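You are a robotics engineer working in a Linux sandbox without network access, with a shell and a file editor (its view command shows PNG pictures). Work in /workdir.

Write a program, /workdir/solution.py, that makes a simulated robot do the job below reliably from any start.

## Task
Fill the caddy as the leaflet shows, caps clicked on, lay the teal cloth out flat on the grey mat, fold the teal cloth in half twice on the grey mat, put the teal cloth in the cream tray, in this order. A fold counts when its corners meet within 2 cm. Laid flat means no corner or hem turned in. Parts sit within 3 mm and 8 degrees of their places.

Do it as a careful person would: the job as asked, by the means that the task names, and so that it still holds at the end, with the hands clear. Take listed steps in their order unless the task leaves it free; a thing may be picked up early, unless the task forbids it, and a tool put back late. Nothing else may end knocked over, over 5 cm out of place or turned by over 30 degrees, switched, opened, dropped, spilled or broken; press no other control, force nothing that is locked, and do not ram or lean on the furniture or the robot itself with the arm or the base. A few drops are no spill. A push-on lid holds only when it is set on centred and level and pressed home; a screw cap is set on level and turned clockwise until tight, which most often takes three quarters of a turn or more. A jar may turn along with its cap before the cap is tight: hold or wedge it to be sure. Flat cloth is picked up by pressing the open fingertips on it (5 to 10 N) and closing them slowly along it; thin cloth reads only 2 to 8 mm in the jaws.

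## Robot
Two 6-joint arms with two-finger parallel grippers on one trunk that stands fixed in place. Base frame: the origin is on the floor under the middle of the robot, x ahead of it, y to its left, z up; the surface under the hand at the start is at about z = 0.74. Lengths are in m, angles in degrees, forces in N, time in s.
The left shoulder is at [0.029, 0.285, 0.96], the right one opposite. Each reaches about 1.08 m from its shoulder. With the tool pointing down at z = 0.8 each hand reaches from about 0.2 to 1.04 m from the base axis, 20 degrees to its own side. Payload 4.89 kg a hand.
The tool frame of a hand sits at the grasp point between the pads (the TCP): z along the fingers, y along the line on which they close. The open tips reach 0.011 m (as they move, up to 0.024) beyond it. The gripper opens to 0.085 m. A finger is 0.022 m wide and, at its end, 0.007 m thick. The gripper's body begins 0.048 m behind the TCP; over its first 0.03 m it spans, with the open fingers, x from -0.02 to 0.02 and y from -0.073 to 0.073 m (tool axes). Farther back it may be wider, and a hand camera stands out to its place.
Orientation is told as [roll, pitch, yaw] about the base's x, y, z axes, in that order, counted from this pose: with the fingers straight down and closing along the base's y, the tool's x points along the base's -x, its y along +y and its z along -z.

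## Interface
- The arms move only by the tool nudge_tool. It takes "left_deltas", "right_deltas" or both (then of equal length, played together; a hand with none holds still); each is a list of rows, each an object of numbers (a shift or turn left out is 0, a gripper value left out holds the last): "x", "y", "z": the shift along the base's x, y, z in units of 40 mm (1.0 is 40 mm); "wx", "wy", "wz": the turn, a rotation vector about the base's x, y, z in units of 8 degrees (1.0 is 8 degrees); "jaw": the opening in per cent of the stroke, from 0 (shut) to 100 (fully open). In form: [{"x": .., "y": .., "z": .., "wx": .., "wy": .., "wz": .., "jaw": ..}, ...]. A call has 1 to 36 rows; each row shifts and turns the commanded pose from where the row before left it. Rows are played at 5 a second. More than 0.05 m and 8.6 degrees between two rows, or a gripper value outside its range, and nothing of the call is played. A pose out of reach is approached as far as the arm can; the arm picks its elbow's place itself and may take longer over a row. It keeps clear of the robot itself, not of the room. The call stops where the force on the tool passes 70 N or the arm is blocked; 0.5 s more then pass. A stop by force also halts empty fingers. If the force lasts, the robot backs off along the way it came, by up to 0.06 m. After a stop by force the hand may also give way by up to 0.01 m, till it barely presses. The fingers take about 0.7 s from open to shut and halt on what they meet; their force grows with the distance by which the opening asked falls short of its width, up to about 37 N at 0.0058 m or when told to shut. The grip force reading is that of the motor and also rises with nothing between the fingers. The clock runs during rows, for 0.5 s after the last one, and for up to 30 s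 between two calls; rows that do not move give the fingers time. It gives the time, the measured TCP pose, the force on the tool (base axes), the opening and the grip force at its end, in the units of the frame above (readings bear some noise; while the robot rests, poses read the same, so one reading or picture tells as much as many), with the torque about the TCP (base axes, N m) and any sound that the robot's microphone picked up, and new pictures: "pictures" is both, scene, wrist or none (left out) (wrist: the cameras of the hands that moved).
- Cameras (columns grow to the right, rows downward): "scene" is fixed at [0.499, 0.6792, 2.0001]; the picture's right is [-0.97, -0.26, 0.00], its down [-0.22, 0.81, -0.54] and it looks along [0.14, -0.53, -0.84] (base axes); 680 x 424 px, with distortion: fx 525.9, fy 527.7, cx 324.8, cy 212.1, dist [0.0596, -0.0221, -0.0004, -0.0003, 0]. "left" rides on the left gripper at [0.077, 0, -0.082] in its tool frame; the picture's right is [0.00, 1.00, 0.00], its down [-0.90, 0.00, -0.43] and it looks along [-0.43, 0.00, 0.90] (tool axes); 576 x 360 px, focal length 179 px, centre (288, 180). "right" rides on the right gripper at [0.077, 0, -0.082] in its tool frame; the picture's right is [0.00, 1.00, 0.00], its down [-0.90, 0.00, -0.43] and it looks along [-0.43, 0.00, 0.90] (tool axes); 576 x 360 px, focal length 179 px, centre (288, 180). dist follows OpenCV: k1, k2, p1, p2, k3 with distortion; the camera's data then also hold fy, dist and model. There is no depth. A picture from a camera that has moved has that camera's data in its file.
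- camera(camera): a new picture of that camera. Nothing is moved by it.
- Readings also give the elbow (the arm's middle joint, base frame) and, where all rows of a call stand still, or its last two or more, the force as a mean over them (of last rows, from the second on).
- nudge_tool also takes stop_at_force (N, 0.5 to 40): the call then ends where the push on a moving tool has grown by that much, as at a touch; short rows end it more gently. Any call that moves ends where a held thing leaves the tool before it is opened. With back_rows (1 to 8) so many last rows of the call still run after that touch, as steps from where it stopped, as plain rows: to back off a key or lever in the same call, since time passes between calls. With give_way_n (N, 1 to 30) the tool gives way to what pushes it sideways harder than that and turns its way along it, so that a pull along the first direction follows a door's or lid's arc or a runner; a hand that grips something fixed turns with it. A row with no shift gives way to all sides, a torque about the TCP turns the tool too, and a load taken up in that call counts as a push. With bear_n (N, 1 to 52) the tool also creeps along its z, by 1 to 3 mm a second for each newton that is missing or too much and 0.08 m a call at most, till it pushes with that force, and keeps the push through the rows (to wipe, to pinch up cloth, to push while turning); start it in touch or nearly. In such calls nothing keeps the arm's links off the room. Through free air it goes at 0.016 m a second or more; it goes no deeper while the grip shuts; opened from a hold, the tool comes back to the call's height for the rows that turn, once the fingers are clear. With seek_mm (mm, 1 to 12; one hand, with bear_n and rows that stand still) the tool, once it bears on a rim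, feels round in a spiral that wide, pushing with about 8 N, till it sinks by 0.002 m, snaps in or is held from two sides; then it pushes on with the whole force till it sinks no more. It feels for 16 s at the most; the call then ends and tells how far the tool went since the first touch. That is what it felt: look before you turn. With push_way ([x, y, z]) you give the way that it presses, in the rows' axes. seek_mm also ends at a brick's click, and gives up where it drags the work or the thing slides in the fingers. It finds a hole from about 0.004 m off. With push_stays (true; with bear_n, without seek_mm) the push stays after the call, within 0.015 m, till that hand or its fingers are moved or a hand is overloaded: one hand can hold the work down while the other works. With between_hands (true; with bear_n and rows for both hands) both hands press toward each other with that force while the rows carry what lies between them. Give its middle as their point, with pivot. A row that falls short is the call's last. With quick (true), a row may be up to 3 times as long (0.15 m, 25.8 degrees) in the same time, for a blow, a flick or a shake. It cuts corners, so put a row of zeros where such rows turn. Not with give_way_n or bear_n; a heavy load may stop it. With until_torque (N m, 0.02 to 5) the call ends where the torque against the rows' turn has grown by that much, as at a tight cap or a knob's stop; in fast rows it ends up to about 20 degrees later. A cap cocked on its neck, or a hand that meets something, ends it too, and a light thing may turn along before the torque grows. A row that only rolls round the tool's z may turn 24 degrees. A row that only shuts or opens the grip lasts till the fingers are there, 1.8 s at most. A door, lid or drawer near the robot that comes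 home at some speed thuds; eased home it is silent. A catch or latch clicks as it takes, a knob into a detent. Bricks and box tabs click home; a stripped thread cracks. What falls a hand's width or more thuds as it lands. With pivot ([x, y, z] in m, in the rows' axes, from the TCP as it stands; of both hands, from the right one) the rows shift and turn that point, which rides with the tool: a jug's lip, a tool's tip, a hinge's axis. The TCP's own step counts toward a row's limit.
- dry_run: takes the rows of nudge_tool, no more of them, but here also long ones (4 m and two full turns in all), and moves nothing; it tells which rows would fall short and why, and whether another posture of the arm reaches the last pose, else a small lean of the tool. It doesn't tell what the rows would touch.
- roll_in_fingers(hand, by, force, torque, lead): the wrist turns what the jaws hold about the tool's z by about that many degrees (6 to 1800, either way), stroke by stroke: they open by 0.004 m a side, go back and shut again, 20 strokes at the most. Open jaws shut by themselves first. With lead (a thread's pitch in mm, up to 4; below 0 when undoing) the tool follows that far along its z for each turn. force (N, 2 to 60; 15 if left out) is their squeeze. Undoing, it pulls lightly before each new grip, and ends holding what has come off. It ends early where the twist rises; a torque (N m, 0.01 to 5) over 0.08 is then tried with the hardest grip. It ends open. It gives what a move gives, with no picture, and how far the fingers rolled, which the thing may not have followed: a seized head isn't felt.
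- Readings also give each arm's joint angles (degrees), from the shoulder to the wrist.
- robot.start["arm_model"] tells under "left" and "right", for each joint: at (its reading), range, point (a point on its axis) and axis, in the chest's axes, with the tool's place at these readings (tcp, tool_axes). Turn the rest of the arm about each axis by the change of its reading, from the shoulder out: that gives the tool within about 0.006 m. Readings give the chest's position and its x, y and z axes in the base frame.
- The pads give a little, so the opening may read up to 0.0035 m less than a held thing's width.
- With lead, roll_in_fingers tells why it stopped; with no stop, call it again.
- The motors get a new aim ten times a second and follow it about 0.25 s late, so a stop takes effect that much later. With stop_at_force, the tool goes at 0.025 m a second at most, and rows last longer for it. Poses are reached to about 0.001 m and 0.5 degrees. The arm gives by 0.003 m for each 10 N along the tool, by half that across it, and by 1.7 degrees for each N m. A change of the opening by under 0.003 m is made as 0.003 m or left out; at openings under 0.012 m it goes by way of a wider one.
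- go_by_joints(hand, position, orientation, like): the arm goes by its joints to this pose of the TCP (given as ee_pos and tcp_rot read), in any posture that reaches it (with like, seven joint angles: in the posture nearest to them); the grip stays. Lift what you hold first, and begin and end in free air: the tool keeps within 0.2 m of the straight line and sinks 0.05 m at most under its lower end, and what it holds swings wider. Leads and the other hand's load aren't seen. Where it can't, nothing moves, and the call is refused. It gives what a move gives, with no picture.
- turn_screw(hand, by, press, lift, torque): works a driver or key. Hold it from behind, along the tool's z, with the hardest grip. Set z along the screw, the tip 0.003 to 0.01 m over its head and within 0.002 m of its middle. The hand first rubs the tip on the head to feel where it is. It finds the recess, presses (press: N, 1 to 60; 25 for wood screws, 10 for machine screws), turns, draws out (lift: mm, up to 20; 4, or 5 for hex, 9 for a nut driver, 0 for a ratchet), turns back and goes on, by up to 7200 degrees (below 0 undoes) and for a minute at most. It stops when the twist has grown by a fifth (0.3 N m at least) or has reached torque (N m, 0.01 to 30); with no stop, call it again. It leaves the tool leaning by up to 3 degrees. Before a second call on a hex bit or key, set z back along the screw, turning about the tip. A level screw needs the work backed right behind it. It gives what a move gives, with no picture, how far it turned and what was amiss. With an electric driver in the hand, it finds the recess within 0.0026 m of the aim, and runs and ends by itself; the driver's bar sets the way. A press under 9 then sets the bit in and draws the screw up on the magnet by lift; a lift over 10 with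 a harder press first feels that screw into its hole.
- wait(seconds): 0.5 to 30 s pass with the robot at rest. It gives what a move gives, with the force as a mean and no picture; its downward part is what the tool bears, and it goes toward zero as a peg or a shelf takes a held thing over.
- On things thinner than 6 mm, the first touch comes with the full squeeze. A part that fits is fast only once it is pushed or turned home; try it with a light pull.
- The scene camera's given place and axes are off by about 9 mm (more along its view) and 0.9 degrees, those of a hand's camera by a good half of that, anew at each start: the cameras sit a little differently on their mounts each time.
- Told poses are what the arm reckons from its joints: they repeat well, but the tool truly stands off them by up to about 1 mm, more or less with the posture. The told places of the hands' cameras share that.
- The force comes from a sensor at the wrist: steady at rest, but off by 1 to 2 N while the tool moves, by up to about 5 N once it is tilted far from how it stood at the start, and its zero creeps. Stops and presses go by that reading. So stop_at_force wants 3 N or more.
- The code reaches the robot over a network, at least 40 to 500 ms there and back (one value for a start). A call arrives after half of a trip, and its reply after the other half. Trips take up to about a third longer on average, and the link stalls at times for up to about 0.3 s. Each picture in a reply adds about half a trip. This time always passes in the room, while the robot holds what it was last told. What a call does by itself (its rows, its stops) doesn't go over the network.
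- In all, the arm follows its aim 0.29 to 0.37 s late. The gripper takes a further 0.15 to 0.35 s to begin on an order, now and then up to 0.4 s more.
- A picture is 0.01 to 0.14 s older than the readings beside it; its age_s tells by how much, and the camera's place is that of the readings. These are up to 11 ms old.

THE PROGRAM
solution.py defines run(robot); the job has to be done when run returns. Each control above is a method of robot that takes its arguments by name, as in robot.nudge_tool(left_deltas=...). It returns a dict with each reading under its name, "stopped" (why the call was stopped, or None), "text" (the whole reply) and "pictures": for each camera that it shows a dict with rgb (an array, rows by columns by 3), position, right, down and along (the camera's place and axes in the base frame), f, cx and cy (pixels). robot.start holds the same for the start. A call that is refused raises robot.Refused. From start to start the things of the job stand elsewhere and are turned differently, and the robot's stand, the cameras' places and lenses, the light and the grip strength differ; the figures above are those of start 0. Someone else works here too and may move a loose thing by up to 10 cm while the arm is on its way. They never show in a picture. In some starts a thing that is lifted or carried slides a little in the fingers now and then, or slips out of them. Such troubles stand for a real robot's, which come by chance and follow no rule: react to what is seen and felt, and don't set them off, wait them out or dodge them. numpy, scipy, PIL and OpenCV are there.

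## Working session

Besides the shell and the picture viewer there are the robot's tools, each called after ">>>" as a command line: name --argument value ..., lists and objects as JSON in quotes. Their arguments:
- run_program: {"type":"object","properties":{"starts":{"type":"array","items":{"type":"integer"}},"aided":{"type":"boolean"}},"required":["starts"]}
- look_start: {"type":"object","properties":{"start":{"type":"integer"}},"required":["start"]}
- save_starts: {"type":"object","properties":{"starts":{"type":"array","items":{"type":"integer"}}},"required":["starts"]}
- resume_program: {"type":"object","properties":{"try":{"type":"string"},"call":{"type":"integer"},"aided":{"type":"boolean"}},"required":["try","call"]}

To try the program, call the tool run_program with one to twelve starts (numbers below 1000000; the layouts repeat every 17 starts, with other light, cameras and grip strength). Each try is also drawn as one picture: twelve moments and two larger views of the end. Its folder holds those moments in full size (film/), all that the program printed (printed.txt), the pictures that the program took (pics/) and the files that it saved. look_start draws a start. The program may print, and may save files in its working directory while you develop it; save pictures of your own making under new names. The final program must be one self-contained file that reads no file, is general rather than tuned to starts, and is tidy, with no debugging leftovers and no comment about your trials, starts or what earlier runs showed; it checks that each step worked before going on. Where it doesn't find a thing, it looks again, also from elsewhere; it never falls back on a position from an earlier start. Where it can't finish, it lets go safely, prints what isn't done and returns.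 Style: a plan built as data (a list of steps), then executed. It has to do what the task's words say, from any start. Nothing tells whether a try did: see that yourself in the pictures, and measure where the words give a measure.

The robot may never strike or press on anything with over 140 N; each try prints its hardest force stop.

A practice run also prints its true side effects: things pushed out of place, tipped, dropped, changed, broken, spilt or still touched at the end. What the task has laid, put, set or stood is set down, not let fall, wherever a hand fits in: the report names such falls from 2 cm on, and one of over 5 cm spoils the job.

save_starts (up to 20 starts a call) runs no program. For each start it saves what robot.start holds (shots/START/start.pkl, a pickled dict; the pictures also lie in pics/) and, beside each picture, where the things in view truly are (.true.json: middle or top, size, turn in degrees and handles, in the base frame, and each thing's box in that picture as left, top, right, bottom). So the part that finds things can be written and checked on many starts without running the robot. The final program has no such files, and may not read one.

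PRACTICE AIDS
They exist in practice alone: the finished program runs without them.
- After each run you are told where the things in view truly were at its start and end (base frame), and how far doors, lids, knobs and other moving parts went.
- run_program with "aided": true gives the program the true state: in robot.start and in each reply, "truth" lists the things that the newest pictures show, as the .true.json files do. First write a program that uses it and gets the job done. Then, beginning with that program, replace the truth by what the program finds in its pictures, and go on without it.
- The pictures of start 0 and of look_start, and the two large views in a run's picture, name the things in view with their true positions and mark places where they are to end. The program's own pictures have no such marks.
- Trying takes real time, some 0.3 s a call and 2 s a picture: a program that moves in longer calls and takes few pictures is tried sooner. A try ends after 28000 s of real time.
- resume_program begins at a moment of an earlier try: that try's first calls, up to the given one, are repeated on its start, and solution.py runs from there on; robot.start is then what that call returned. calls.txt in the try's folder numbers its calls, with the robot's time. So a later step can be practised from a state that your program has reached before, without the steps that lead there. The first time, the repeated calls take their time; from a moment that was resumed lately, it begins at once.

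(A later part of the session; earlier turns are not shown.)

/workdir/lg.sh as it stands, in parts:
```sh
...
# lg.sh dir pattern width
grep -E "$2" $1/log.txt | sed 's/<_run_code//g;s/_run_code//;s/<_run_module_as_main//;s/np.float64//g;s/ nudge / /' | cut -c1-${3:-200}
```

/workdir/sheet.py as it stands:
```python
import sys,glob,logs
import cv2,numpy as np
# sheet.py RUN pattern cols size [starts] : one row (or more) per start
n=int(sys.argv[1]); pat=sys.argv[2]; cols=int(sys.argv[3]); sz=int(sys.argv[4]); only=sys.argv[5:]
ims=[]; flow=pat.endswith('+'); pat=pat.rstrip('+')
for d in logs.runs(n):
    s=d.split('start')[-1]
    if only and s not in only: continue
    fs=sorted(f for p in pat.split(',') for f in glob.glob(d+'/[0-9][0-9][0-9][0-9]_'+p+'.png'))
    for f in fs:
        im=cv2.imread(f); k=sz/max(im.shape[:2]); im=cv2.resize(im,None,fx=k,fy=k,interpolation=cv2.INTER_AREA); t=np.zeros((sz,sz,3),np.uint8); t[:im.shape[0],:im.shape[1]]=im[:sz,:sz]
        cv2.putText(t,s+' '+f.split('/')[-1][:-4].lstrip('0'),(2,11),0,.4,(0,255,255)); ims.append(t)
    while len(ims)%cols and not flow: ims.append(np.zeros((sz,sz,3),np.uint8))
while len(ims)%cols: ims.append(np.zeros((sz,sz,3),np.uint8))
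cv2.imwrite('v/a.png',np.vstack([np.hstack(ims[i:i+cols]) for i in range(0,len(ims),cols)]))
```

>>> run_program --starts '[0,1,2,3,4,5,6,8,9,11,15,16]' --aided true

```text
start 0: the program ran to its end; ended at 299 s after 158 calls; force stops 0; side effects: none; picture: runs/026_start0/film.png
truly, at the start (base frame, m): screen spray bottle middle [0.654, -0.381, 0.782], turned 124.0 degrees; alcohol bottle middle [0.73, -0.501, 0.777], turned -164.0 degrees; lens polish bottle middle [0.801, -0.609, 0.773], turned 133.0 degrees; swab tube middle [0.616, -0.477, 0.767], turned 176.0 degrees; air blower middle [0.594, -0.42, 0.781], turned 178.0 degrees; lens brush middle [0.623, -0.571, 0.775], turned 166.0 degrees; cleaning putty pot middle [0.713, -0.299, 0.761], turned -2.0 degrees; blue bottle cap middle [0.676, -0.571, 0.75], turned -111.0 degrees; red bottle cap middle [0.653, -0.274, 0.75], turned -124.0 degrees; green bottle cap middle [0.721, -0.375, 0.75], turned 146.0 degrees; teal cloth middle [0.644, 0.278, 0.756], its own corners [[0.587, 0.367, 0.769], [0.637, 0.315, 0.741], [0.737, 0.243, 0.741], [0.649, 0.371, 0.741]], 27% lying open; grey mat top [0.783, -0.035, 0.742], turned -90.0 degrees; cream tray top [0.931, 0.306, 0.744], turned -95.0 degrees; cleaning caddy middle [0.866, -0.375, 0.75], turned -90.0 degrees; cream tray middle [0.931, 0.306, 0.751], turned -95.0 degrees
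truly, at the end (base frame, m): screen spray bottle middle [0.654, -0.381, 0.782], turned 124.0 degrees; alcohol bottle middle [0.73, -0.501, 0.777], turned -164.0 degrees; lens polish bottle middle [0.801, -0.609, 0.773], turned 133.0 degrees; swab tube middle [0.616, -0.477, 0.767], turned 176.0 degrees; air blower middle [0.594, -0.42, 0.781], turned 178.0 degrees; lens brush middle [0.623, -0.571, 0.775], turned 166.0 degrees; cleaning putty pot middle [0.713, -0.299, 0.761], turned -2.0 degrees; blue bottle cap middle [0.676, -0.571, 0.75], turned -111.0 degrees; red bottle cap middle [0.653, -0.274, 0.75], turned -124.0 degrees; green bottle cap middle [0.721, -0.375, 0.75], turned 146.0 degrees; teal cloth middle [0.747, -0.052, 0.751], its own corners [[0.786, 0.03, 0.743], [0.808, 0.028, 0.744], [0.842, -0.055, 0.753], [0.817, -0.031, 0.743]], 28% lying open; grey mat top [0.783, -0.035, 0.742], turned -90.0 degrees; cream tray top [0.931, 0.306, 0.744], turned -95.0 degrees; cleaning caddy middle [0.866, -0.375, 0.75], turned -90.0 degrees; cream tray middle [0.931, 0.306, 0.751], turned -95.0 degrees; leaflet middle [1.093, -0.217, 0.873], turned -102.0 degrees
real 610

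start 1: the program ran to its end; ended at 1321 s after 598 calls; force stops 0; side effects: none; picture: runs/026_start1/film.png
truly, at the start (base frame, m): screen spray bottle middle [0.72, -0.309, 0.782], turned -141.0 degrees; alcohol bottle middle [0.753, -0.386, 0.777], turned 63.0 degrees; lens polish bottle middle [0.852, -0.617, 0.773], turned -88.0 degrees; swab tube middle [0.757, -0.55, 0.767], turned -73.0 degrees; air blower middle [0.771, -0.476, 0.781], turned 168.0 degrees; lens brush middle [0.827, -0.538, 0.775], turned 104.0 degrees; cleaning putty pot middle [0.82, -0.338, 0.761], turned -85.0 degrees; blue bottle cap middle [0.784, -0.614, 0.75], turned -25.0 degrees; red bottle cap middle [0.69, -0.569, 0.75], turned -149.0 degrees; green bottle cap middle [0.668, -0.312, 0.75], turned 175.0 degrees; teal cloth middle [0.767, 0.227, 0.765], its own corners [[0.713, 0.309, 0.766], [0.773, 0.249, 0.741], [0.869, 0.161, 0.745], [0.732, 0.287, 0.782]], 20% lying open; grey mat top [0.883, -0.085, 0.742], turned -90.0 degrees; cream tray top [1.049, 0.277, 0.744], turned -102.0 degrees
truly, at the end (base frame, m): screen spray bottle middle [0.72, -0.309, 0.782], turned -141.0 degrees; alcohol bottle middle [0.753, -0.386, 0.777], turned 63.0 degrees; lens polish bottle middle [0.852, -0.617, 0.773], turned -88.0 degrees; swab tube middle [0.757, -0.55, 0.767], turned -73.0 degrees; air blower middle [0.771, -0.476, 0.781], turned 168.0 degrees; lens brush middle [0.827, -0.538, 0.775], turned 104.0 degrees; cleaning putty pot middle [0.82, -0.338, 0.761], turned -85.0 degrees; blue bottle cap middle [0.784, -0.614, 0.75], turned -25.0 degrees; red bottle cap middle [0.69, -0.569, 0.75], turned -149.0 degrees; green bottle cap middle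 [0.668, -0.312, 0.75], turned 175.0 degrees; teal cloth middle [0.853, -0.124, 0.753], its own corners [[0.899, -0.16, 0.743], [0.907, -0.029, 0.751], [0.883, -0.039, 0.743], [0.903, -0.17, 0.754]], 31% lying open; grey mat top [0.883, -0.085, 0.742], turned -90.0 degrees; cream tray top [1.049, 0.277, 0.744], turned -102.0 degrees; cleaning caddy middle [0.966, -0.425, 0.75], turned -90.0 degrees; leaflet middle [1.208, -0.147, 0.873], turned -88.0 degrees; cream tray middle [1.049, 0.277, 0.751], turned -102.0 degrees
real 3150

start 2: the program ran to its end; ended at 370 s after 184 calls; force stops 0; side effects: none; picture: runs/026_start2/film.png
truly, at the start (base frame, m): screen spray bottle middle [0.646, -0.407, 0.782], turned -18.0 degrees; alcohol bottle middle [0.717, -0.392, 0.777], turned 152.0 degrees; lens polish bottle middle [0.716, -0.291, 0.773], turned -61.0 degrees; swab tube middle [0.741, -0.191, 0.767], turned 85.0 degrees; air blower middle [0.65, -0.312, 0.781], turned 30.0 degrees; lens brush middle [0.824, -0.183, 0.775], turned -124.0 degrees; cleaning putty pot middle [0.663, -0.192, 0.761], turned 73.0 degrees; blue bottle cap middle [0.902, -0.496, 0.75], turned -165.0 degrees; red bottle cap middle [0.752, -0.46, 0.75], turned 34.0 degrees; green bottle cap middle [0.803, -0.252, 0.75], turned -170.0 degrees; teal cloth middle [0.736, 0.402, 0.758], its own corners [[0.654, 0.459, 0.766], [0.722, 0.438, 0.741], [0.812, 0.331, 0.742], [0.713, 0.489, 0.744]], 23% lying open; grey mat top [0.833, 0.065, 0.742], turned -90.0 degrees; cream tray top [0.995, 0.4, 0.744], turned -98.0 degrees; cleaning caddy middle [0.916, -0.275, 0.75], turned -90.0 degrees
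truly, at the end (base frame, m): screen spray bottle middle [0.646, -0.407, 0.782], turned -18.0 degrees; alcohol bottle middle [0.717, -0.392, 0.777], turned 152.0 degrees; lens polish bottle middle [0.716, -0.291, 0.773], turned -61.0 degrees; swab tube middle [0.741, -0.191, 0.767], turned 85.0 degrees; air blower middle [0.65, -0.312, 0.781], turned 30.0 degrees; lens brush middle [0.824, -0.183, 0.775], turned -124.0 degrees; cleaning putty pot middle [0.663, -0.192, 0.761], turned 73.0 degrees; blue bottle cap middle [0.902, -0.496, 0.75], turned -165.0 degrees; red bottle cap middle [0.752, -0.46, 0.75], turned 34.0 degrees; green bottle cap middle [0.803, -0.252, 0.75], turned -170.0 degrees; teal cloth middle [0.775, 0.059, 0.753], its own corners [[0.831, -0.03, 0.753], [0.766, 0.001, 0.753], [0.839, -0.002, 0.743], [0.84, -0.01, 0.746]], 27% lying open; grey mat top [0.833, 0.065, 0.742], turned -90.0 degrees; cream tray top [0.995, 0.4, 0.744], turned -98.0 degrees; cleaning caddy middle [0.916, -0.275, 0.75], turned -90.0 degrees; cream tray middle [0.995, 0.4, 0.751], turned -98.0 degrees; leaflet middle [1.16, -0.184, 0.873], turned -91.0 degrees
real 792

start 3: the program ran to its end; ended at 538 s after 261 calls; force stops 0; side effects: none; picture: runs/026_start3/film.png
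truly, at the start (base frame, m): screen spray bottle middle [0.772, -0.375, 0.782], turned 143.0 degrees; alcohol bottle middle [0.735, -0.279, 0.777], turned 78.0 degrees; lens polish bottle middle [0.691, -0.362, 0.773], turned 37.0 degrees; swab tube middle [0.892, -0.569, 0.767], turned -48.0 degrees; air blower middle [0.727, -0.447, 0.781], turned -86.0 degrees; lens brush middle [0.683, -0.307, 0.775], turned -26.0 degrees; cleaning putty pot middle [0.629, -0.23, 0.761], turned 98.0 degrees; blue bottle cap middle [0.744, -0.525, 0.75], turned -5.0 degrees; red bottle cap middle [0.817, -0.449, 0.75], turned 125.0 degrees; green bottle cap middle [0.637, -0.335, 0.75], turned -133.0 degrees; teal cloth middle [0.73, 0.28, 0.765], its own corners [[0.668, 0.359, 0.746], [0.735, 0.299, 0.741], [0.822, 0.249, 0.742], [0.703, 0.342, 0.765]], 18% lying open; grey mat top [0.833, -0.035, 0.742], turned -90.0 degrees; cream tray top [1.031, 0.293, 0.744], turned -89.0 degrees
truly, at the end (base frame, m): screen spray bottle middle [0.772, -0.375, 0.782], turned 143.0 degrees; alcohol bottle middle [0.735, -0.287, 0.777], turned 79.0 degrees; lens polish bottle middle [0.691, -0.362, 0.773], turned 37.0 degrees; swab tube middle [0.892, -0.569, 0.767], turned -48.0 degrees; air blower middle [0.727, -0.447, 0.781], turned -86.0 degrees; lens brush middle [0.683, -0.307, 0.775], turned -26.0 degrees; cleaning putty pot middle [0.629, -0.23, 0.761], turned 98.0 degrees; blue bottle cap middle [0.744, -0.525, 0.75], turned -5.0 degrees; red bottle cap middle [0.817, -0.449, 0.75], turned 125.0 degrees; green bottle cap middle [0.637, -0.335, 0.75], turned -133.0 degrees; teal cloth middle [0.803, -0.08, 0.756], its own corners [[0.855, 0.016, 0.743], [0.862, 0.003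, 0.743], [0.863, -0.106, 0.743], [0.815, -0.124, 0.747]], 31% lying open; grey mat top [0.833, -0.035, 0.742], turned -90.0 degrees; cream tray top [1.031, 0.293, 0.744], turned -89.0 degrees; cleaning caddy middle [0.916, -0.375, 0.75], turned -90.0 degrees; leaflet middle [1.164, -0.127, 0.873], turned -91.0 degrees; cream tray middle [1.031, 0.293, 0.751], turned -89.0 degrees
real 1260

start 4: the program ran to its end; ended at 1259 s after 621 calls; force stops 0; side effects: none; picture: runs/026_start4/film.png
truly, at the start (base frame, m): screen spray bottle middle [0.605, -0.544, 0.782], turned -16.0 degrees; alcohol bottle middle [0.644, -0.381, 0.777], turned 86.0 degrees; lens polish bottle middle [0.634, -0.453, 0.773], turned 63.0 degrees; swab tube middle [0.633, -0.329, 0.767], turned 48.0 degrees; air blower middle [0.554, -0.341, 0.781], turned 177.0 degrees; lens brush middle [0.701, -0.356, 0.775], turned -13.0 degrees; cleaning putty pot middle [0.706, -0.259, 0.761], turned 42.0 degrees; blue bottle cap middle [0.798, -0.48, 0.75], turned -111.0 degrees; red bottle cap middle [0.539, -0.264, 0.75], turned -1.0 degrees; green bottle cap middle [0.638, -0.216, 0.75], turned 46.0 degrees; teal cloth middle [0.581, 0.279, 0.766], its own corners [[0.528, 0.359, 0.77], [0.591, 0.319, 0.741], [0.659, 0.253, 0.744], [0.553, 0.342, 0.765]], 18% lying open; grey mat top [0.733, 0.015, 0.742], turned -90.0 degrees; cream tray top [0.863, 0.361, 0.744], turned -89.0 degrees; cleaning caddy middle [0.816, -0.325, 0.75], turned -90.0 degrees; cream tray middle [0.863, 0.361, 0.751], turned -89.0 degrees
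truly, at the end (base frame, m): screen spray bottle middle [0.605, -0.544, 0.782], turned -16.0 degrees; alcohol bottle middle [0.644, -0.381, 0.777], turned 86.0 degrees; lens polish bottle middle [0.634, -0.453, 0.773], turned 63.0 degrees; swab tube middle [0.633, -0.329, 0.767], turned 48.0 degrees; air blower middle [0.554, -0.341, 0.781], turned 177.0 degrees; lens brush middle [0.701, -0.356, 0.775], turned -13.0 degrees; cleaning putty pot middle [0.706, -0.259, 0.761], turned 42.0 degrees; blue bottle cap middle [0.798, -0.48, 0.75], turned -111.0 degrees; red bottle cap middle [0.539, -0.264, 0.75], turned -1.0 degrees; green bottle cap middle [0.642, -0.233, 0.75], turned 40.0 degrees; teal cloth middle [0.686, 0.005, 0.755], its own corners [[0.763, 0.049, 0.755], [0.753, 0.065, 0.743], [0.728, 0.08, 0.743], [0.733, 0.054, 0.743]], 25% lying open; grey mat top [0.733, 0.015, 0.742], turned -90.0 degrees; cream tray top [0.863, 0.361, 0.744], turned -89.0 degrees; cleaning caddy middle [0.816, -0.325, 0.75], turned -90.0 degrees; cream tray middle [0.863, 0.361, 0.751], turned -89.0 degrees; leaflet middle [1.028, -0.243, 0.873], turned -98.0 degrees
real 3078

start 5: the program ran to its end; ended at 659 s after 331 calls; force stops 0; side effects: none; picture: runs/026_start5/film.png
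truly, at the start (base frame, m): screen spray bottle middle [0.743, -0.333, 0.782], turned 13.0 degrees; alcohol bottle middle [0.811, -0.322, 0.777], turned 167.0 degrees; lens polish bottle middle [0.717, -0.506, 0.773], turned -28.0 degrees; swab tube middle [0.867, -0.52, 0.767], turned 122.0 degrees; air blower middle [0.781, -0.56, 0.781], turned 139.0 degrees; lens brush middle [0.755, -0.389, 0.775], turned -7.0 degrees; cleaning putty pot middle [0.656, -0.282, 0.761], turned -2.0 degrees; blue bottle cap middle [0.652, -0.392, 0.75], turned -123.0 degrees; red bottle cap middle [0.647, -0.466, 0.75], turned -33.0 degrees; green bottle cap middle [0.824, -0.263, 0.75], turned -74.0 degrees; teal cloth middle [0.689, 0.223, 0.764], its own corners [[0.62, 0.293, 0.744], [0.69, 0.248, 0.741], [0.764, 0.205, 0.741], [0.67, 0.3, 0.76]], 19% lying open; grey mat top [0.833, -0.035, 0.742], turned -90.0 degrees; cream tray top [1.012, 0.296, 0.744], turned -83.0 degrees; cleaning caddy middle [0.916, -0.375, 0.75], turned -90.0 degrees
truly, at the end (base frame, m): screen spray bottle middle [0.743, -0.333, 0.782], turned 13.0 degrees; alcohol bottle middle [0.811, -0.322, 0.777], turned 167.0 degrees; lens polish bottle middle [0.717, -0.506, 0.773], turned -28.0 degrees; swab tube middle [0.867, -0.52, 0.767], turned 122.0 degrees; air blower middle [0.781, -0.56, 0.781], turned 139.0 degrees; lens brush middle [0.755, -0.389, 0.775], turned -7.0 degrees; cleaning putty pot middle [0.656, -0.282, 0.761], turned -2.0 degrees; blue bottle cap middle [0.652, -0.392, 0.75], turned -123.0 degrees; red bottle cap middle [0.647, -0.466, 0.75], turned -33.0 degrees; green bottle cap middle [0.824, -0.263, 0.75], turned -74.0 degrees; teal cloth middle [0.787, -0.048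, 0.753], its own corners [[0.907, -0.036, 0.751], [0.856, 0.012, 0.761], [0.812, 0.038, 0.746], [0.865, -0.013, 0.747]], 29% lying open; grey mat top [0.833, -0.035, 0.742], turned -90.0 degrees; cream tray top [1.012, 0.296, 0.744], turned -83.0 degrees; cleaning caddy middle [0.916, -0.375, 0.75], turned -90.0 degrees; leaflet middle [1.141, -0.192, 0.873], turned -94.0 degrees; cream tray middle [1.012, 0.296, 0.751], turned -83.0 degrees
real 1706

start 6: the program ran to its end; ended at 284 s after 158 calls; force stops 0; side effects: none; picture: runs/026_start6/film.png
truly, at the start (base frame, m): screen spray bottle middle [0.807, -0.356, 0.782], turned 97.0 degrees; alcohol bottle middle [0.812, -0.21, 0.777], turned -8.0 degrees; lens polish bottle middle [0.758, -0.285, 0.773], turned -44.0 degrees; swab tube middle [0.841, -0.509, 0.767], turned -12.0 degrees; air blower middle [0.659, -0.441, 0.781], turned 175.0 degrees; lens brush middle [0.788, -0.559, 0.775], turned -22.0 degrees; cleaning putty pot middle [0.667, -0.505, 0.761], turned 120.0 degrees; blue bottle cap middle [0.654, -0.317, 0.75], turned 66.0 degrees; red bottle cap middle [0.807, -0.459, 0.75], turned 38.0 degrees; green bottle cap middle [0.701, -0.299, 0.75], turned 94.0 degrees; teal cloth middle [0.691, 0.324, 0.757], its own corners [[0.619, 0.401, 0.771], [0.673, 0.343, 0.741], [0.772, 0.308, 0.741], [0.677, 0.413, 0.741]], 27% lying open; grey mat top [0.833, 0.015, 0.742], turned -90.0 degrees; cream tray top [0.978, 0.345, 0.744], turned -100.0 degrees; cleaning caddy middle [0.916, -0.325, 0.75], turned -90.0 degrees
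truly, at the end (base frame, m): screen spray bottle middle [0.807, -0.356, 0.782], turned 97.0 degrees; alcohol bottle middle [0.812, -0.21, 0.777], turned -8.0 degrees; lens polish bottle middle [0.758, -0.285, 0.773], turned -44.0 degrees; swab tube middle [0.841, -0.509, 0.767], turned -12.0 degrees; air blower middle [0.659, -0.441, 0.781], turned 175.0 degrees; lens brush middle [0.788, -0.559, 0.775], turned -22.0 degrees; cleaning putty pot middle [0.667, -0.505, 0.761], turned 120.0 degrees; blue bottle cap middle [0.654, -0.317, 0.75], turned 66.0 degrees; red bottle cap middle [0.807, -0.459, 0.75], turned 38.0 degrees; green bottle cap middle [0.701, -0.299, 0.75], turned 94.0 degrees; teal cloth middle [0.78, 0.01, 0.754], its own corners [[0.83, 0.057, 0.743], [0.843, 0.076, 0.749], [0.871, 0.057, 0.753], [0.847, 0.084, 0.743]], 25% lying open; grey mat top [0.833, 0.015, 0.742], turned -90.0 degrees; cream tray top [0.978, 0.345, 0.744], turned -100.0 degrees; cleaning caddy middle [0.916, -0.325, 0.75], turned -90.0 degrees; cream tray middle [0.978, 0.345, 0.751], turned -100.0 degrees; leaflet middle [1.135, -0.154, 0.873], turned -90.0 degrees
real 625

start 8: the program ran to its end; ended at 544 s after 260 calls; force stops 0; side effects: none; picture: runs/026_start8/film.png
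truly, at the start (base frame, m): screen spray bottle middle [0.785, -0.343, 0.782], turned -62.0 degrees; alcohol bottle middle [0.856, -0.514, 0.777], turned 78.0 degrees; lens polish bottle middle [0.646, -0.267, 0.773], turned -85.0 degrees; swab tube middle [0.712, -0.507, 0.767], turned 25.0 degrees; air blower middle [0.697, -0.333, 0.781], turned 85.0 degrees; lens brush middle [0.766, -0.425, 0.775], turned 35.0 degrees; cleaning putty pot middle [0.773, -0.256, 0.761], turned 165.0 degrees; blue bottle cap middle [0.628, -0.136, 0.75], turned -42.0 degrees; red bottle cap middle [0.638, -0.411, 0.75], turned -86.0 degrees; green bottle cap middle [0.777, -0.557, 0.75], turned 3.0 degrees; teal cloth middle [0.698, 0.256, 0.763], its own corners [[0.655, 0.339, 0.751], [0.707, 0.288, 0.741], [0.795, 0.211, 0.746], [0.652, 0.33, 0.761]], 21% lying open; grey mat top [0.833, 0.015, 0.742], turned -90.0 degrees; cream tray top [0.995, 0.37, 0.744], turned -91.0 degrees; cleaning caddy middle [0.916, -0.325, 0.75], turned -90.0 degrees
truly, at the end (base frame, m): screen spray bottle middle [0.785, -0.343, 0.782], turned -62.0 degrees; alcohol bottle middle [0.856, -0.514, 0.777], turned 78.0 degrees; lens polish bottle middle [0.646, -0.267, 0.773], turned -85.0 degrees; swab tube middle [0.712, -0.507, 0.767], turned 25.0 degrees; air blower middle [0.697, -0.333, 0.781], turned 85.0 degrees; lens brush middle [0.766, -0.425, 0.775], turned 35.0 degrees; cleaning putty pot middle [0.773, -0.256, 0.761], turned 165.0 degrees; blue bottle cap middle [0.623, -0.145, 0.75], turned -28.0 degrees; red bottle cap middle [0.638, -0.411, 0.75], turned -86.0 degrees; green bottle cap middle [0.777, -0.557, 0.75], turned 3.0 degrees; teal cloth middle [0.802, -0.019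, 0.755], its own corners [[0.864, 0.079, 0.744], [0.827, 0.054, 0.747], [0.852, -0.011, 0.743], [0.867, -0.064, 0.754]], 31% lying open; grey mat top [0.833, 0.015, 0.742], turned -90.0 degrees; cream tray top [0.995, 0.37, 0.744], turned -91.0 degrees; cleaning caddy middle [0.916, -0.325, 0.75], turned -90.0 degrees; cream tray middle [0.995, 0.37, 0.751], turned -91.0 degrees; leaflet middle [1.178, -0.079, 0.873], turned -92.0 degrees
real 1376

start 9: the program ran to its end; ended at 424 s after 209 calls; force stops 0; side effects: none; picture: runs/026_start9/film.png
truly, at the start (base frame, m): screen spray bottle middle [0.751, -0.272, 0.782], turned -121.0 degrees; alcohol bottle middle [0.712, -0.367, 0.777], turned 155.0 degrees; lens polish bottle middle [0.605, -0.204, 0.773], turned 103.0 degrees; swab tube middle [0.634, -0.461, 0.767], turned 117.0 degrees; air blower middle [0.828, -0.5, 0.781], turned 37.0 degrees; lens brush middle [0.622, -0.34, 0.775], turned 50.0 degrees; cleaning putty pot middle [0.659, -0.265, 0.761], turned -142.0 degrees; blue bottle cap middle [0.733, -0.207, 0.75], turned 71.0 degrees; red bottle cap middle [0.677, -0.196, 0.75], turned -13.0 degrees; green bottle cap middle [0.776, -0.369, 0.75], turned -93.0 degrees; teal cloth middle [0.647, 0.339, 0.765], its own corners [[0.576, 0.415, 0.757], [0.645, 0.382, 0.741], [0.709, 0.347, 0.741], [0.615, 0.407, 0.779]], 17% lying open; grey mat top [0.783, 0.065, 0.742], turned -90.0 degrees; cream tray top [0.999, 0.407, 0.744], turned -116.0 degrees; cleaning caddy middle [0.866, -0.275, 0.75], turned -90.0 degrees; leaflet middle [1.086, -0.177, 0.873], turned -101.0 degrees
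truly, at the end (base frame, m): screen spray bottle middle [0.751, -0.272, 0.782], turned -121.0 degrees; alcohol bottle middle [0.712, -0.367, 0.777], turned 155.0 degrees; lens polish bottle middle [0.605, -0.204, 0.773], turned 103.0 degrees; swab tube middle [0.634, -0.461, 0.767], turned 117.0 degrees; air blower middle [0.828, -0.5, 0.781], turned 37.0 degrees; lens brush middle [0.622, -0.34, 0.775], turned 50.0 degrees; cleaning putty pot middle [0.659, -0.265, 0.761], turned -142.0 degrees; blue bottle cap middle [0.733, -0.207, 0.75], turned 71.0 degrees; red bottle cap middle [0.677, -0.196, 0.75], turned -13.0 degrees; green bottle cap middle [0.776, -0.369, 0.75], turned -93.0 degrees; teal cloth middle [0.755, 0.097, 0.759], its own corners [[0.814, 0.013, 0.755], [0.791, 0.02, 0.743], [0.756, 0.109, 0.743], [0.8, 0.109, 0.743]], 26% lying open; grey mat top [0.783, 0.065, 0.742], turned -90.0 degrees; cream tray top [0.999, 0.407, 0.744], turned -116.0 degrees; cleaning caddy middle [0.866, -0.275, 0.75], turned -90.0 degrees; leaflet middle [1.086, -0.177, 0.873], turned -101.0 degrees; cream tray middle [0.999, 0.407, 0.751], turned -116.0 degrees
real 1018

start 11: the program ran to its end; ended at 1411 s after 726 calls; force stops 0; side effects: none; picture: runs/026_start11/film.png
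truly, at the start (base frame, m): screen spray bottle middle [0.7, -0.586, 0.782], turned -35.0 degrees; alcohol bottle middle [0.651, -0.313, 0.777], turned 171.0 degrees; lens polish bottle middle [0.716, -0.273, 0.773], turned -83.0 degrees; swab tube middle [0.742, -0.363, 0.767], turned -75.0 degrees; air blower middle [0.689, -0.46, 0.781], turned -130.0 degrees; lens brush middle [0.581, -0.341, 0.775], turned -168.0 degrees; cleaning putty pot middle [0.6, -0.249, 0.761], turned -60.0 degrees; blue bottle cap middle [0.681, -0.382, 0.75], turned 131.0 degrees; red bottle cap middle [0.637, -0.562, 0.75], turned -72.0 degrees; green bottle cap middle [0.745, -0.528, 0.75], turned 98.0 degrees; teal cloth middle [0.676, 0.227, 0.757], its own corners [[0.62, 0.321, 0.756], [0.665, 0.268, 0.741], [0.751, 0.184, 0.741], [0.668, 0.302, 0.758]], 26% lying open; grey mat top [0.783, -0.035, 0.742], turned -90.0 degrees; cream tray top [0.943, 0.332, 0.744], turned -80.0 degrees
truly, at the end (base frame, m): screen spray bottle middle [0.7, -0.586, 0.782], turned -35.0 degrees; alcohol bottle middle [0.651, -0.313, 0.777], turned 171.0 degrees; lens polish bottle middle [0.718, -0.279, 0.773], turned -80.0 degrees; swab tube middle [0.742, -0.363, 0.767], turned -75.0 degrees; air blower middle [0.689, -0.46, 0.781], turned -130.0 degrees; lens brush middle [0.581, -0.341, 0.775], turned -168.0 degrees; cleaning putty pot middle [0.6, -0.249, 0.761], turned -60.0 degrees; blue bottle cap middle [0.681, -0.382, 0.75], turned 131.0 degrees; red bottle cap middle [0.637, -0.562, 0.75], turned -72.0 degrees; green bottle cap middle [0.745, -0.528, 0.75], turned 98.0 degrees; teal cloth middle [0.729, -0.042, 0.751], its own corners [[0.746, 0.007, 0.743], [0.798, 0.012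, 0.753], [0.782, 0.043, 0.743], [0.762, 0.034, 0.749]], 27% lying open; grey mat top [0.783, -0.035, 0.742], turned -90.0 degrees; cream tray top [0.943, 0.332, 0.744], turned -80.0 degrees; cleaning caddy middle [0.866, -0.375, 0.75], turned -90.0 degrees; cream tray middle [0.943, 0.332, 0.751], turned -80.0 degrees; leaflet middle [1.117, -0.259, 0.873], turned -87.0 degrees
real 3430

start 15: the program ran to its end; ended at 1272 s after 651 calls; force stops 0; side effects: none; picture: runs/026_start15/film.png
truly, at the start (base frame, m): screen spray bottle middle [0.516, -0.259, 0.782], turned 153.0 degrees; alcohol bottle middle [0.475, -0.084, 0.777], turned 68.0 degrees; lens polish bottle middle [0.594, -0.261, 0.773], turned -44.0 degrees; swab tube middle [0.649, -0.192, 0.767], turned 93.0 degrees; air blower middle [0.717, -0.451, 0.781], turned -179.0 degrees; lens brush middle [0.558, -0.411, 0.775], turned -10.0 degrees; cleaning putty pot middle [0.575, -0.472, 0.761], turned 35.0 degrees; blue bottle cap middle [0.666, -0.3, 0.75], turned 0.0 degrees; red bottle cap middle [0.572, -0.205, 0.75], turned -3.0 degrees; green bottle cap middle [0.584, -0.161, 0.75], turned -105.0 degrees; teal cloth middle [0.571, 0.354, 0.757], its own corners [[0.522, 0.441, 0.771], [0.561, 0.385, 0.741], [0.692, 0.29, 0.747], [0.561, 0.447, 0.745]], 28% lying open; grey mat top [0.683, 0.065, 0.742], turned -90.0 degrees; cream tray top [0.846, 0.428, 0.744], turned -86.0 degrees; cleaning caddy middle [0.766, -0.275, 0.75], turned -90.0 degrees; cream tray middle [0.846, 0.428, 0.751], turned -86.0 degrees
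truly, at the end (base frame, m): screen spray bottle middle [0.516, -0.259, 0.782], turned 153.0 degrees; alcohol bottle middle [0.452, -0.096, 0.777], turned 108.0 degrees; lens polish bottle middle [0.594, -0.261, 0.773], turned -44.0 degrees; swab tube middle [0.649, -0.192, 0.767], turned 93.0 degrees; air blower middle [0.717, -0.451, 0.781], turned -179.0 degrees; cleaning putty pot middle [0.575, -0.472, 0.761], turned 35.0 degrees; blue bottle cap middle [0.666, -0.3, 0.75], turned 0.0 degrees; red bottle cap middle [0.572, -0.205, 0.75], turned -3.0 degrees; green bottle cap middle [0.59, -0.181, 0.75], turned -118.0 degrees; teal cloth middle [0.661, 0.059, 0.744], its own corners [[0.519, -0.088, 0.751], [0.798, -0.073, 0.756], [0.805, 0.2, 0.754], [0.514, 0.202, 0.752]], 98% lying open; grey mat top [0.683, 0.065, 0.742], turned -90.0 degrees; cream tray top [0.846, 0.428, 0.744], turned -86.0 degrees; leaflet middle [1.011, -0.029, 0.873], turned -93.0 degrees; cleaning caddy middle [0.766, -0.275, 0.75], turned -90.0 degrees; cream tray middle [0.846, 0.428, 0.751], turned -86.0 degrees
CRASH Traceback (most recent call last):
  File "solution.py", line 1619, in run
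    try: _run(SPY)
         ~~~~^^^^^
  File "solution.py", line 1574, in run
    lay_flat(place)
    ~~~~~~~~^^^^^^^
  File "solution.py", line 1486, in lay_flat
    raise Failed("the cloth doesn't come to lie flat")
<run_path>.Failed: the cloth doesn't come to lie flat

real 3185

start 16: the program ran to its end; ended at 472 s after 231 calls; force stops 0; side effects: none; picture: runs/026_start16/film.png
truly, at the start (base frame, m): screen spray bottle middle [0.4, -0.202, 0.782], turned 111.0 degrees; alcohol bottle middle [0.39, -0.542, 0.777], turned 146.0 degrees; lens polish bottle middle [0.33, -0.411, 0.773], turned -72.0 degrees; swab tube middle [0.537, -0.507, 0.767], turned 158.0 degrees; air blower middle [0.447, -0.273, 0.781], turned 55.0 degrees; lens brush middle [0.607, -0.514, 0.775], turned -146.0 degrees; cleaning putty pot middle [0.455, -0.348, 0.761], turned -37.0 degrees; blue bottle cap middle [0.315, -0.317, 0.75], turned 83.0 degrees; red bottle cap middle [0.287, -0.209, 0.75], turned -22.0 degrees; green bottle cap middle [0.336, -0.254, 0.75], turned -61.0 degrees; teal cloth middle [0.345, 0.333, 0.761], its own corners [[0.3, 0.419, 0.748], [0.362, 0.371, 0.741], [0.435, 0.283, 0.745], [0.291, 0.372, 0.749]], 20% lying open; grey mat top [0.483, 0.015, 0.742], turned -90.0 degrees; cream tray top [0.646, 0.337, 0.744], turned -107.0 degrees; cleaning caddy middle [0.566, -0.325, 0.75], turned -90.0 degrees; cream tray middle [0.646, 0.337, 0.751], turned -107.0 degrees; leaflet middle [0.808, -0.093, 0.873], turned -87.0 degrees
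truly, at the end (base frame, m): screen spray bottle middle [0.404, -0.221, 0.782], turned 113.0 degrees; alcohol bottle middle [0.39, -0.542, 0.777], turned 146.0 degrees; lens polish bottle middle [0.33, -0.411, 0.773], turned -72.0 degrees; swab tube middle [0.537, -0.507, 0.767], turned 158.0 degrees; air blower middle [0.447, -0.273, 0.781], turned 55.0 degrees; lens brush middle [0.607, -0.514, 0.775], turned -146.0 degrees; cleaning putty pot middle [0.455, -0.348, 0.761], turned -37.0 degrees; blue bottle cap middle [0.315, -0.317, 0.75], turned 83.0 degrees; red bottle cap middle [0.287, -0.209, 0.75], turned -22.0 degrees; green bottle cap middle [0.336, -0.254, 0.75], turned -61.0 degrees; teal cloth middle [0.437, 0.005, 0.754], its own corners [[0.478, 0.075, 0.746], [0.503, 0.066, 0.743], [0.542, 0.039, 0.749], [0.528, 0.013, 0.746]], 27% lying open; grey mat top [0.483, 0.015, 0.742], turned -90.0 degrees; cream tray top [0.646, 0.337, 0.744], turned -107.0 degrees; cleaning caddy middle [0.566, -0.325, 0.75], turned -90.0 degrees; cream tray middle [0.646, 0.337, 0.751], turned -107.0 degrees; leaflet middle [0.808, -0.093, 0.873], turned -87.0 degrees
real 1091
```

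```bash
cd /workdir; for s in 0 2 6 9 16 3; do echo "== $s"; grep -E "^#.*(TRUE (laid|fold)|LOST|hem|stretch|taut|gaps 0.04 |gaps 0.046)" runs/026_start$s/log.txt | sed 's/np.float64//g;s/array//g' | cut -c1-130; done; python3 sheet.py 26 'laid,fold1,pin,fold2+' 6 260 0 2 6 9
```

```text
== 0
# 18 TRUE laid 0.0229 0.27 [77, 123, 155, 68, 196, 57] [27 -1 -1 -1] 0.791
# 62 stretch 0.305 1.0 -0.1 {'l': (3, 31), 'r': (1, 35)}
# 80 stretch 0.227 1.3 -0.0 {'l': (3, 29), 'r': (2, 36)}
# 102 TRUE laid 0.0871 1.0 [288, 298, 290, 296, 415, 413] [6 3 1 1] 0.752
# 106 taut 0.002 [([-4.15, -3.1 ,  8.73]), ([3.25, 4.03, 7.49])]
# 111 taut -0.0 [([ 3.92, -3.25,  7.99]), ([-5.31,  2.35,  8.63])]
# 115 TRUE laid 0.0877 1.0 [290, 297, 291, 296, 416, 413] [5 3 1 1] 0.75
# 124 gaps 0.04 {'left': 0.0029, 'right': 0.0029}
# 136 TRUE fold1 0.0445 0.51 [290, 10, 294, 10, 297, 287] [8 7 6 3] 0.756
# 146 gaps 0.046 {'left': 0.0023, 'right': 0.0023}
# 158 TRUE fold2 0.0251 0.28 [22, 90, 36, 68, 102, 59] [ 1  2 11  1] 0.771
== 2
# 18 TRUE laid 0.0195 0.23 [75, 139, 186, 69, 204, 51] [24 -1  0  2] 0.799
# 81 stretch 0.342 1.0 0.3 {'l': (3, 33), 'r': (1, 30)}
# 101 stretch 0.265 6.7 -0.1 {'l': (3, 32), 'r': (2, 39)}
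# 123 TRUE laid 0.0853 0.98 [270, 284, 285, 288, 408, 388] [13  1  1  1] 0.755
# 127 taut 0.006 [([-4.39, -3.94,  7.97]), ([3.81, 3.81, 6.9 ])]
# 132 taut 0.006 [([ 3.86, -3.48,  7.22]), ([-3.54,  4.  ,  8.64])]
# 136 TRUE laid 0.0868 0.99 [272, 285, 290, 291, 413, 391] [12  1  1  1] 0.754
# 145 gaps 0.04 {'left': 0.0026, 'right': 0.0026}
# 157 TRUE fold1 0.0439 0.51 [278, 16, 291, 8, 292, 276] [14  1  7  6] 0.757
# 167 gaps 0.046 {'left': 0.0029, 'right': 0.0}
# 184 TRUE fold2 0.0238 0.27 [72, 73, 8, 23, 30, 75] [11 11  1  4] 0.772
== 6
# 18 TRUE laid 0.0218 0.27 [84, 105, 141, 66, 181, 70] [29 -1 -1 -1] 0.792
# 63 stretch 0.317 1.3 0.2 {'l': (3, 38), 'r': (1, 34)}
# 81 stretch 0.252 1.9 0.1 {'l': (3, 34), 'r': (2, 28)}
# 103 TRUE laid 0.0875 1.0 [292, 295, 291, 295, 415, 413] [6 1 1 1] 0.752
# 107 taut -0.001 [([-4.03, -3.55,  7.53]), ([2.58, 3.16, 7.01])]
# 112 taut 0.001 [([ 2.83, -4.13,  8.1 ]), ([-4.78,  2.97,  7.6 ])]
# 116 TRUE laid 0.0878 1.0 [292, 295, 292, 295, 415, 414] [6 1 1 1] 0.752
# 125 gaps 0.04 {'left': 0.0021, 'right': 0.0023}
# 137 TRUE fold1 0.0444 0.51 [289, 23, 294, 31, 309, 274] [10  1 11  6] 0.766
# 146 gaps 0.046 {'left': 0.0036, 'right': 0.0027}
# 158 TRUE fold2 0.0214 0.25 [23, 34, 37, 31, 42, 10] [ 1  7 11  1] 0.78
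== 9
# 18 TRUE laid 0.0182 0.17 [78, 72, 117, 45, 150, 54] [15 -1 -1 37] 0.826
# 113 stretch 0.31 0.9 0.1 {'l': (3, 40), 'r': (1, 35)}
# 132 stretch 0.253 3.8 -0.1 {'l': (3, 36), 'r': (2, 33)}
# 154 TRUE laid 0.0877 1.0 [283, 298, 290, 283, 407, 408] [14  1  2 11] 0.756
# 158 taut -0.002 [([-4.59, -4.19,  8.86]), ([4.26, 4.08, 7.06])]
# 163 taut 0.0 [([ 2.46, -3.58,  7.19]), ([-4.51,  3.65,  8.52])]
# 167 TRUE laid 0.088 1.0 [285, 299, 291, 285, 411, 409] [14  1  2 11] 0.756
# 176 gaps 0.04 {'left': 0.0019, 'right': 0.0024}
# 188 TRUE fold1 0.0406 0.46 [293, 27, 284, 27, 303, 273] [12  1  1  1] 0.765
# 197 gaps 0.046 {'left': 0.0019, 'right': 0.0024}
# 209 TRUE fold2 0.0247 0.26 [26, 95, 44, 97, 112, 89] [13  1  1  1] 0.787
== 16
# 18 TRUE laid 0.0208 0.2 [78, 114, 169, 47, 191, 71] [ 6 -1  3  7] 0.823
# 135 stretch 0.334 1.6 0.4 {'l': (3, 35), 'r': (1, 33)}
# 154 stretch 0.265 7.8 0.1 {'l': (3, 32), 'r': (2, 32)}
# 176 TRUE laid 0.0884 1.0 [289, 293, 289, 290, 415, 406] [ 1  1  1 14] 0.756
# 180 taut -0.001 [([-3.43, -3.71,  7.56]), ([3.06, 3.87, 7.39])]
# 185 taut -0.002 [([ 1.63, -3.96,  7.09]), ([-3.97,  3.  ,  7.9 ])]
# 189 TRUE laid 0.0885 1.0 [289, 293, 289, 290, 415, 406] [ 1  1  1 14] 0.756
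# 198 gaps 0.04 {'left': 0.0023, 'right': 0.0023}
# 210 TRUE fold1 0.042 0.49 [281, 9, 287, 9, 289, 278] [3 1 1 1] 0.764
# 219 gaps 0.046 {'left': 0.0023, 'right': 0.0029}
# 231 TRUE fold2 0.0225 0.27 [26, 47, 29, 79, 73, 58] [4 1 7 4] 0.78
== 3
# 18 TRUE laid 0.0198 0.18 [90, 100, 152, 43, 189, 58] [ 4 -1  0 23] 0.817
# 165 stretch 0.33 1.2 -0.2 {'l': (3, 31), 'r': (1, 36)}
# 184 stretch 0.251 1.9 -0.3 {'l': (3, 30), 'r': (2, 36)}
# 206 TRUE laid 0.0879 1.0 [292, 294, 290, 289, 413, 410] [ 3  1  1 11] 0.753
# 210 taut 0.001 [([-4.2 , -2.  ,  8.52]), ([3.05, 3.1 , 7.3 ])]
# 215 taut -0.003 [([ 2.89, -2.47,  7.29]), ([-4.06,  3.42,  8.09])]
# 219 TRUE laid 0.0881 1.0 [294, 294, 291, 289, 415, 410] [ 4  1  1 11] 0.753
# 228 gaps 0.04 {'left': 0.0024, 'right': 0.0024}
# 240 TRUE fold1 0.0441 0.51 [289, 16, 289, 21, 292, 287] [17  1  3  1] 0.771
# 249 gaps 0.046 {'left': 0.0019, 'right': 0.0024}
# 261 TRUE fold2 0.0286 0.31 [14, 109, 51, 145, 122, 135] [1 1 1 5] 0.791
```

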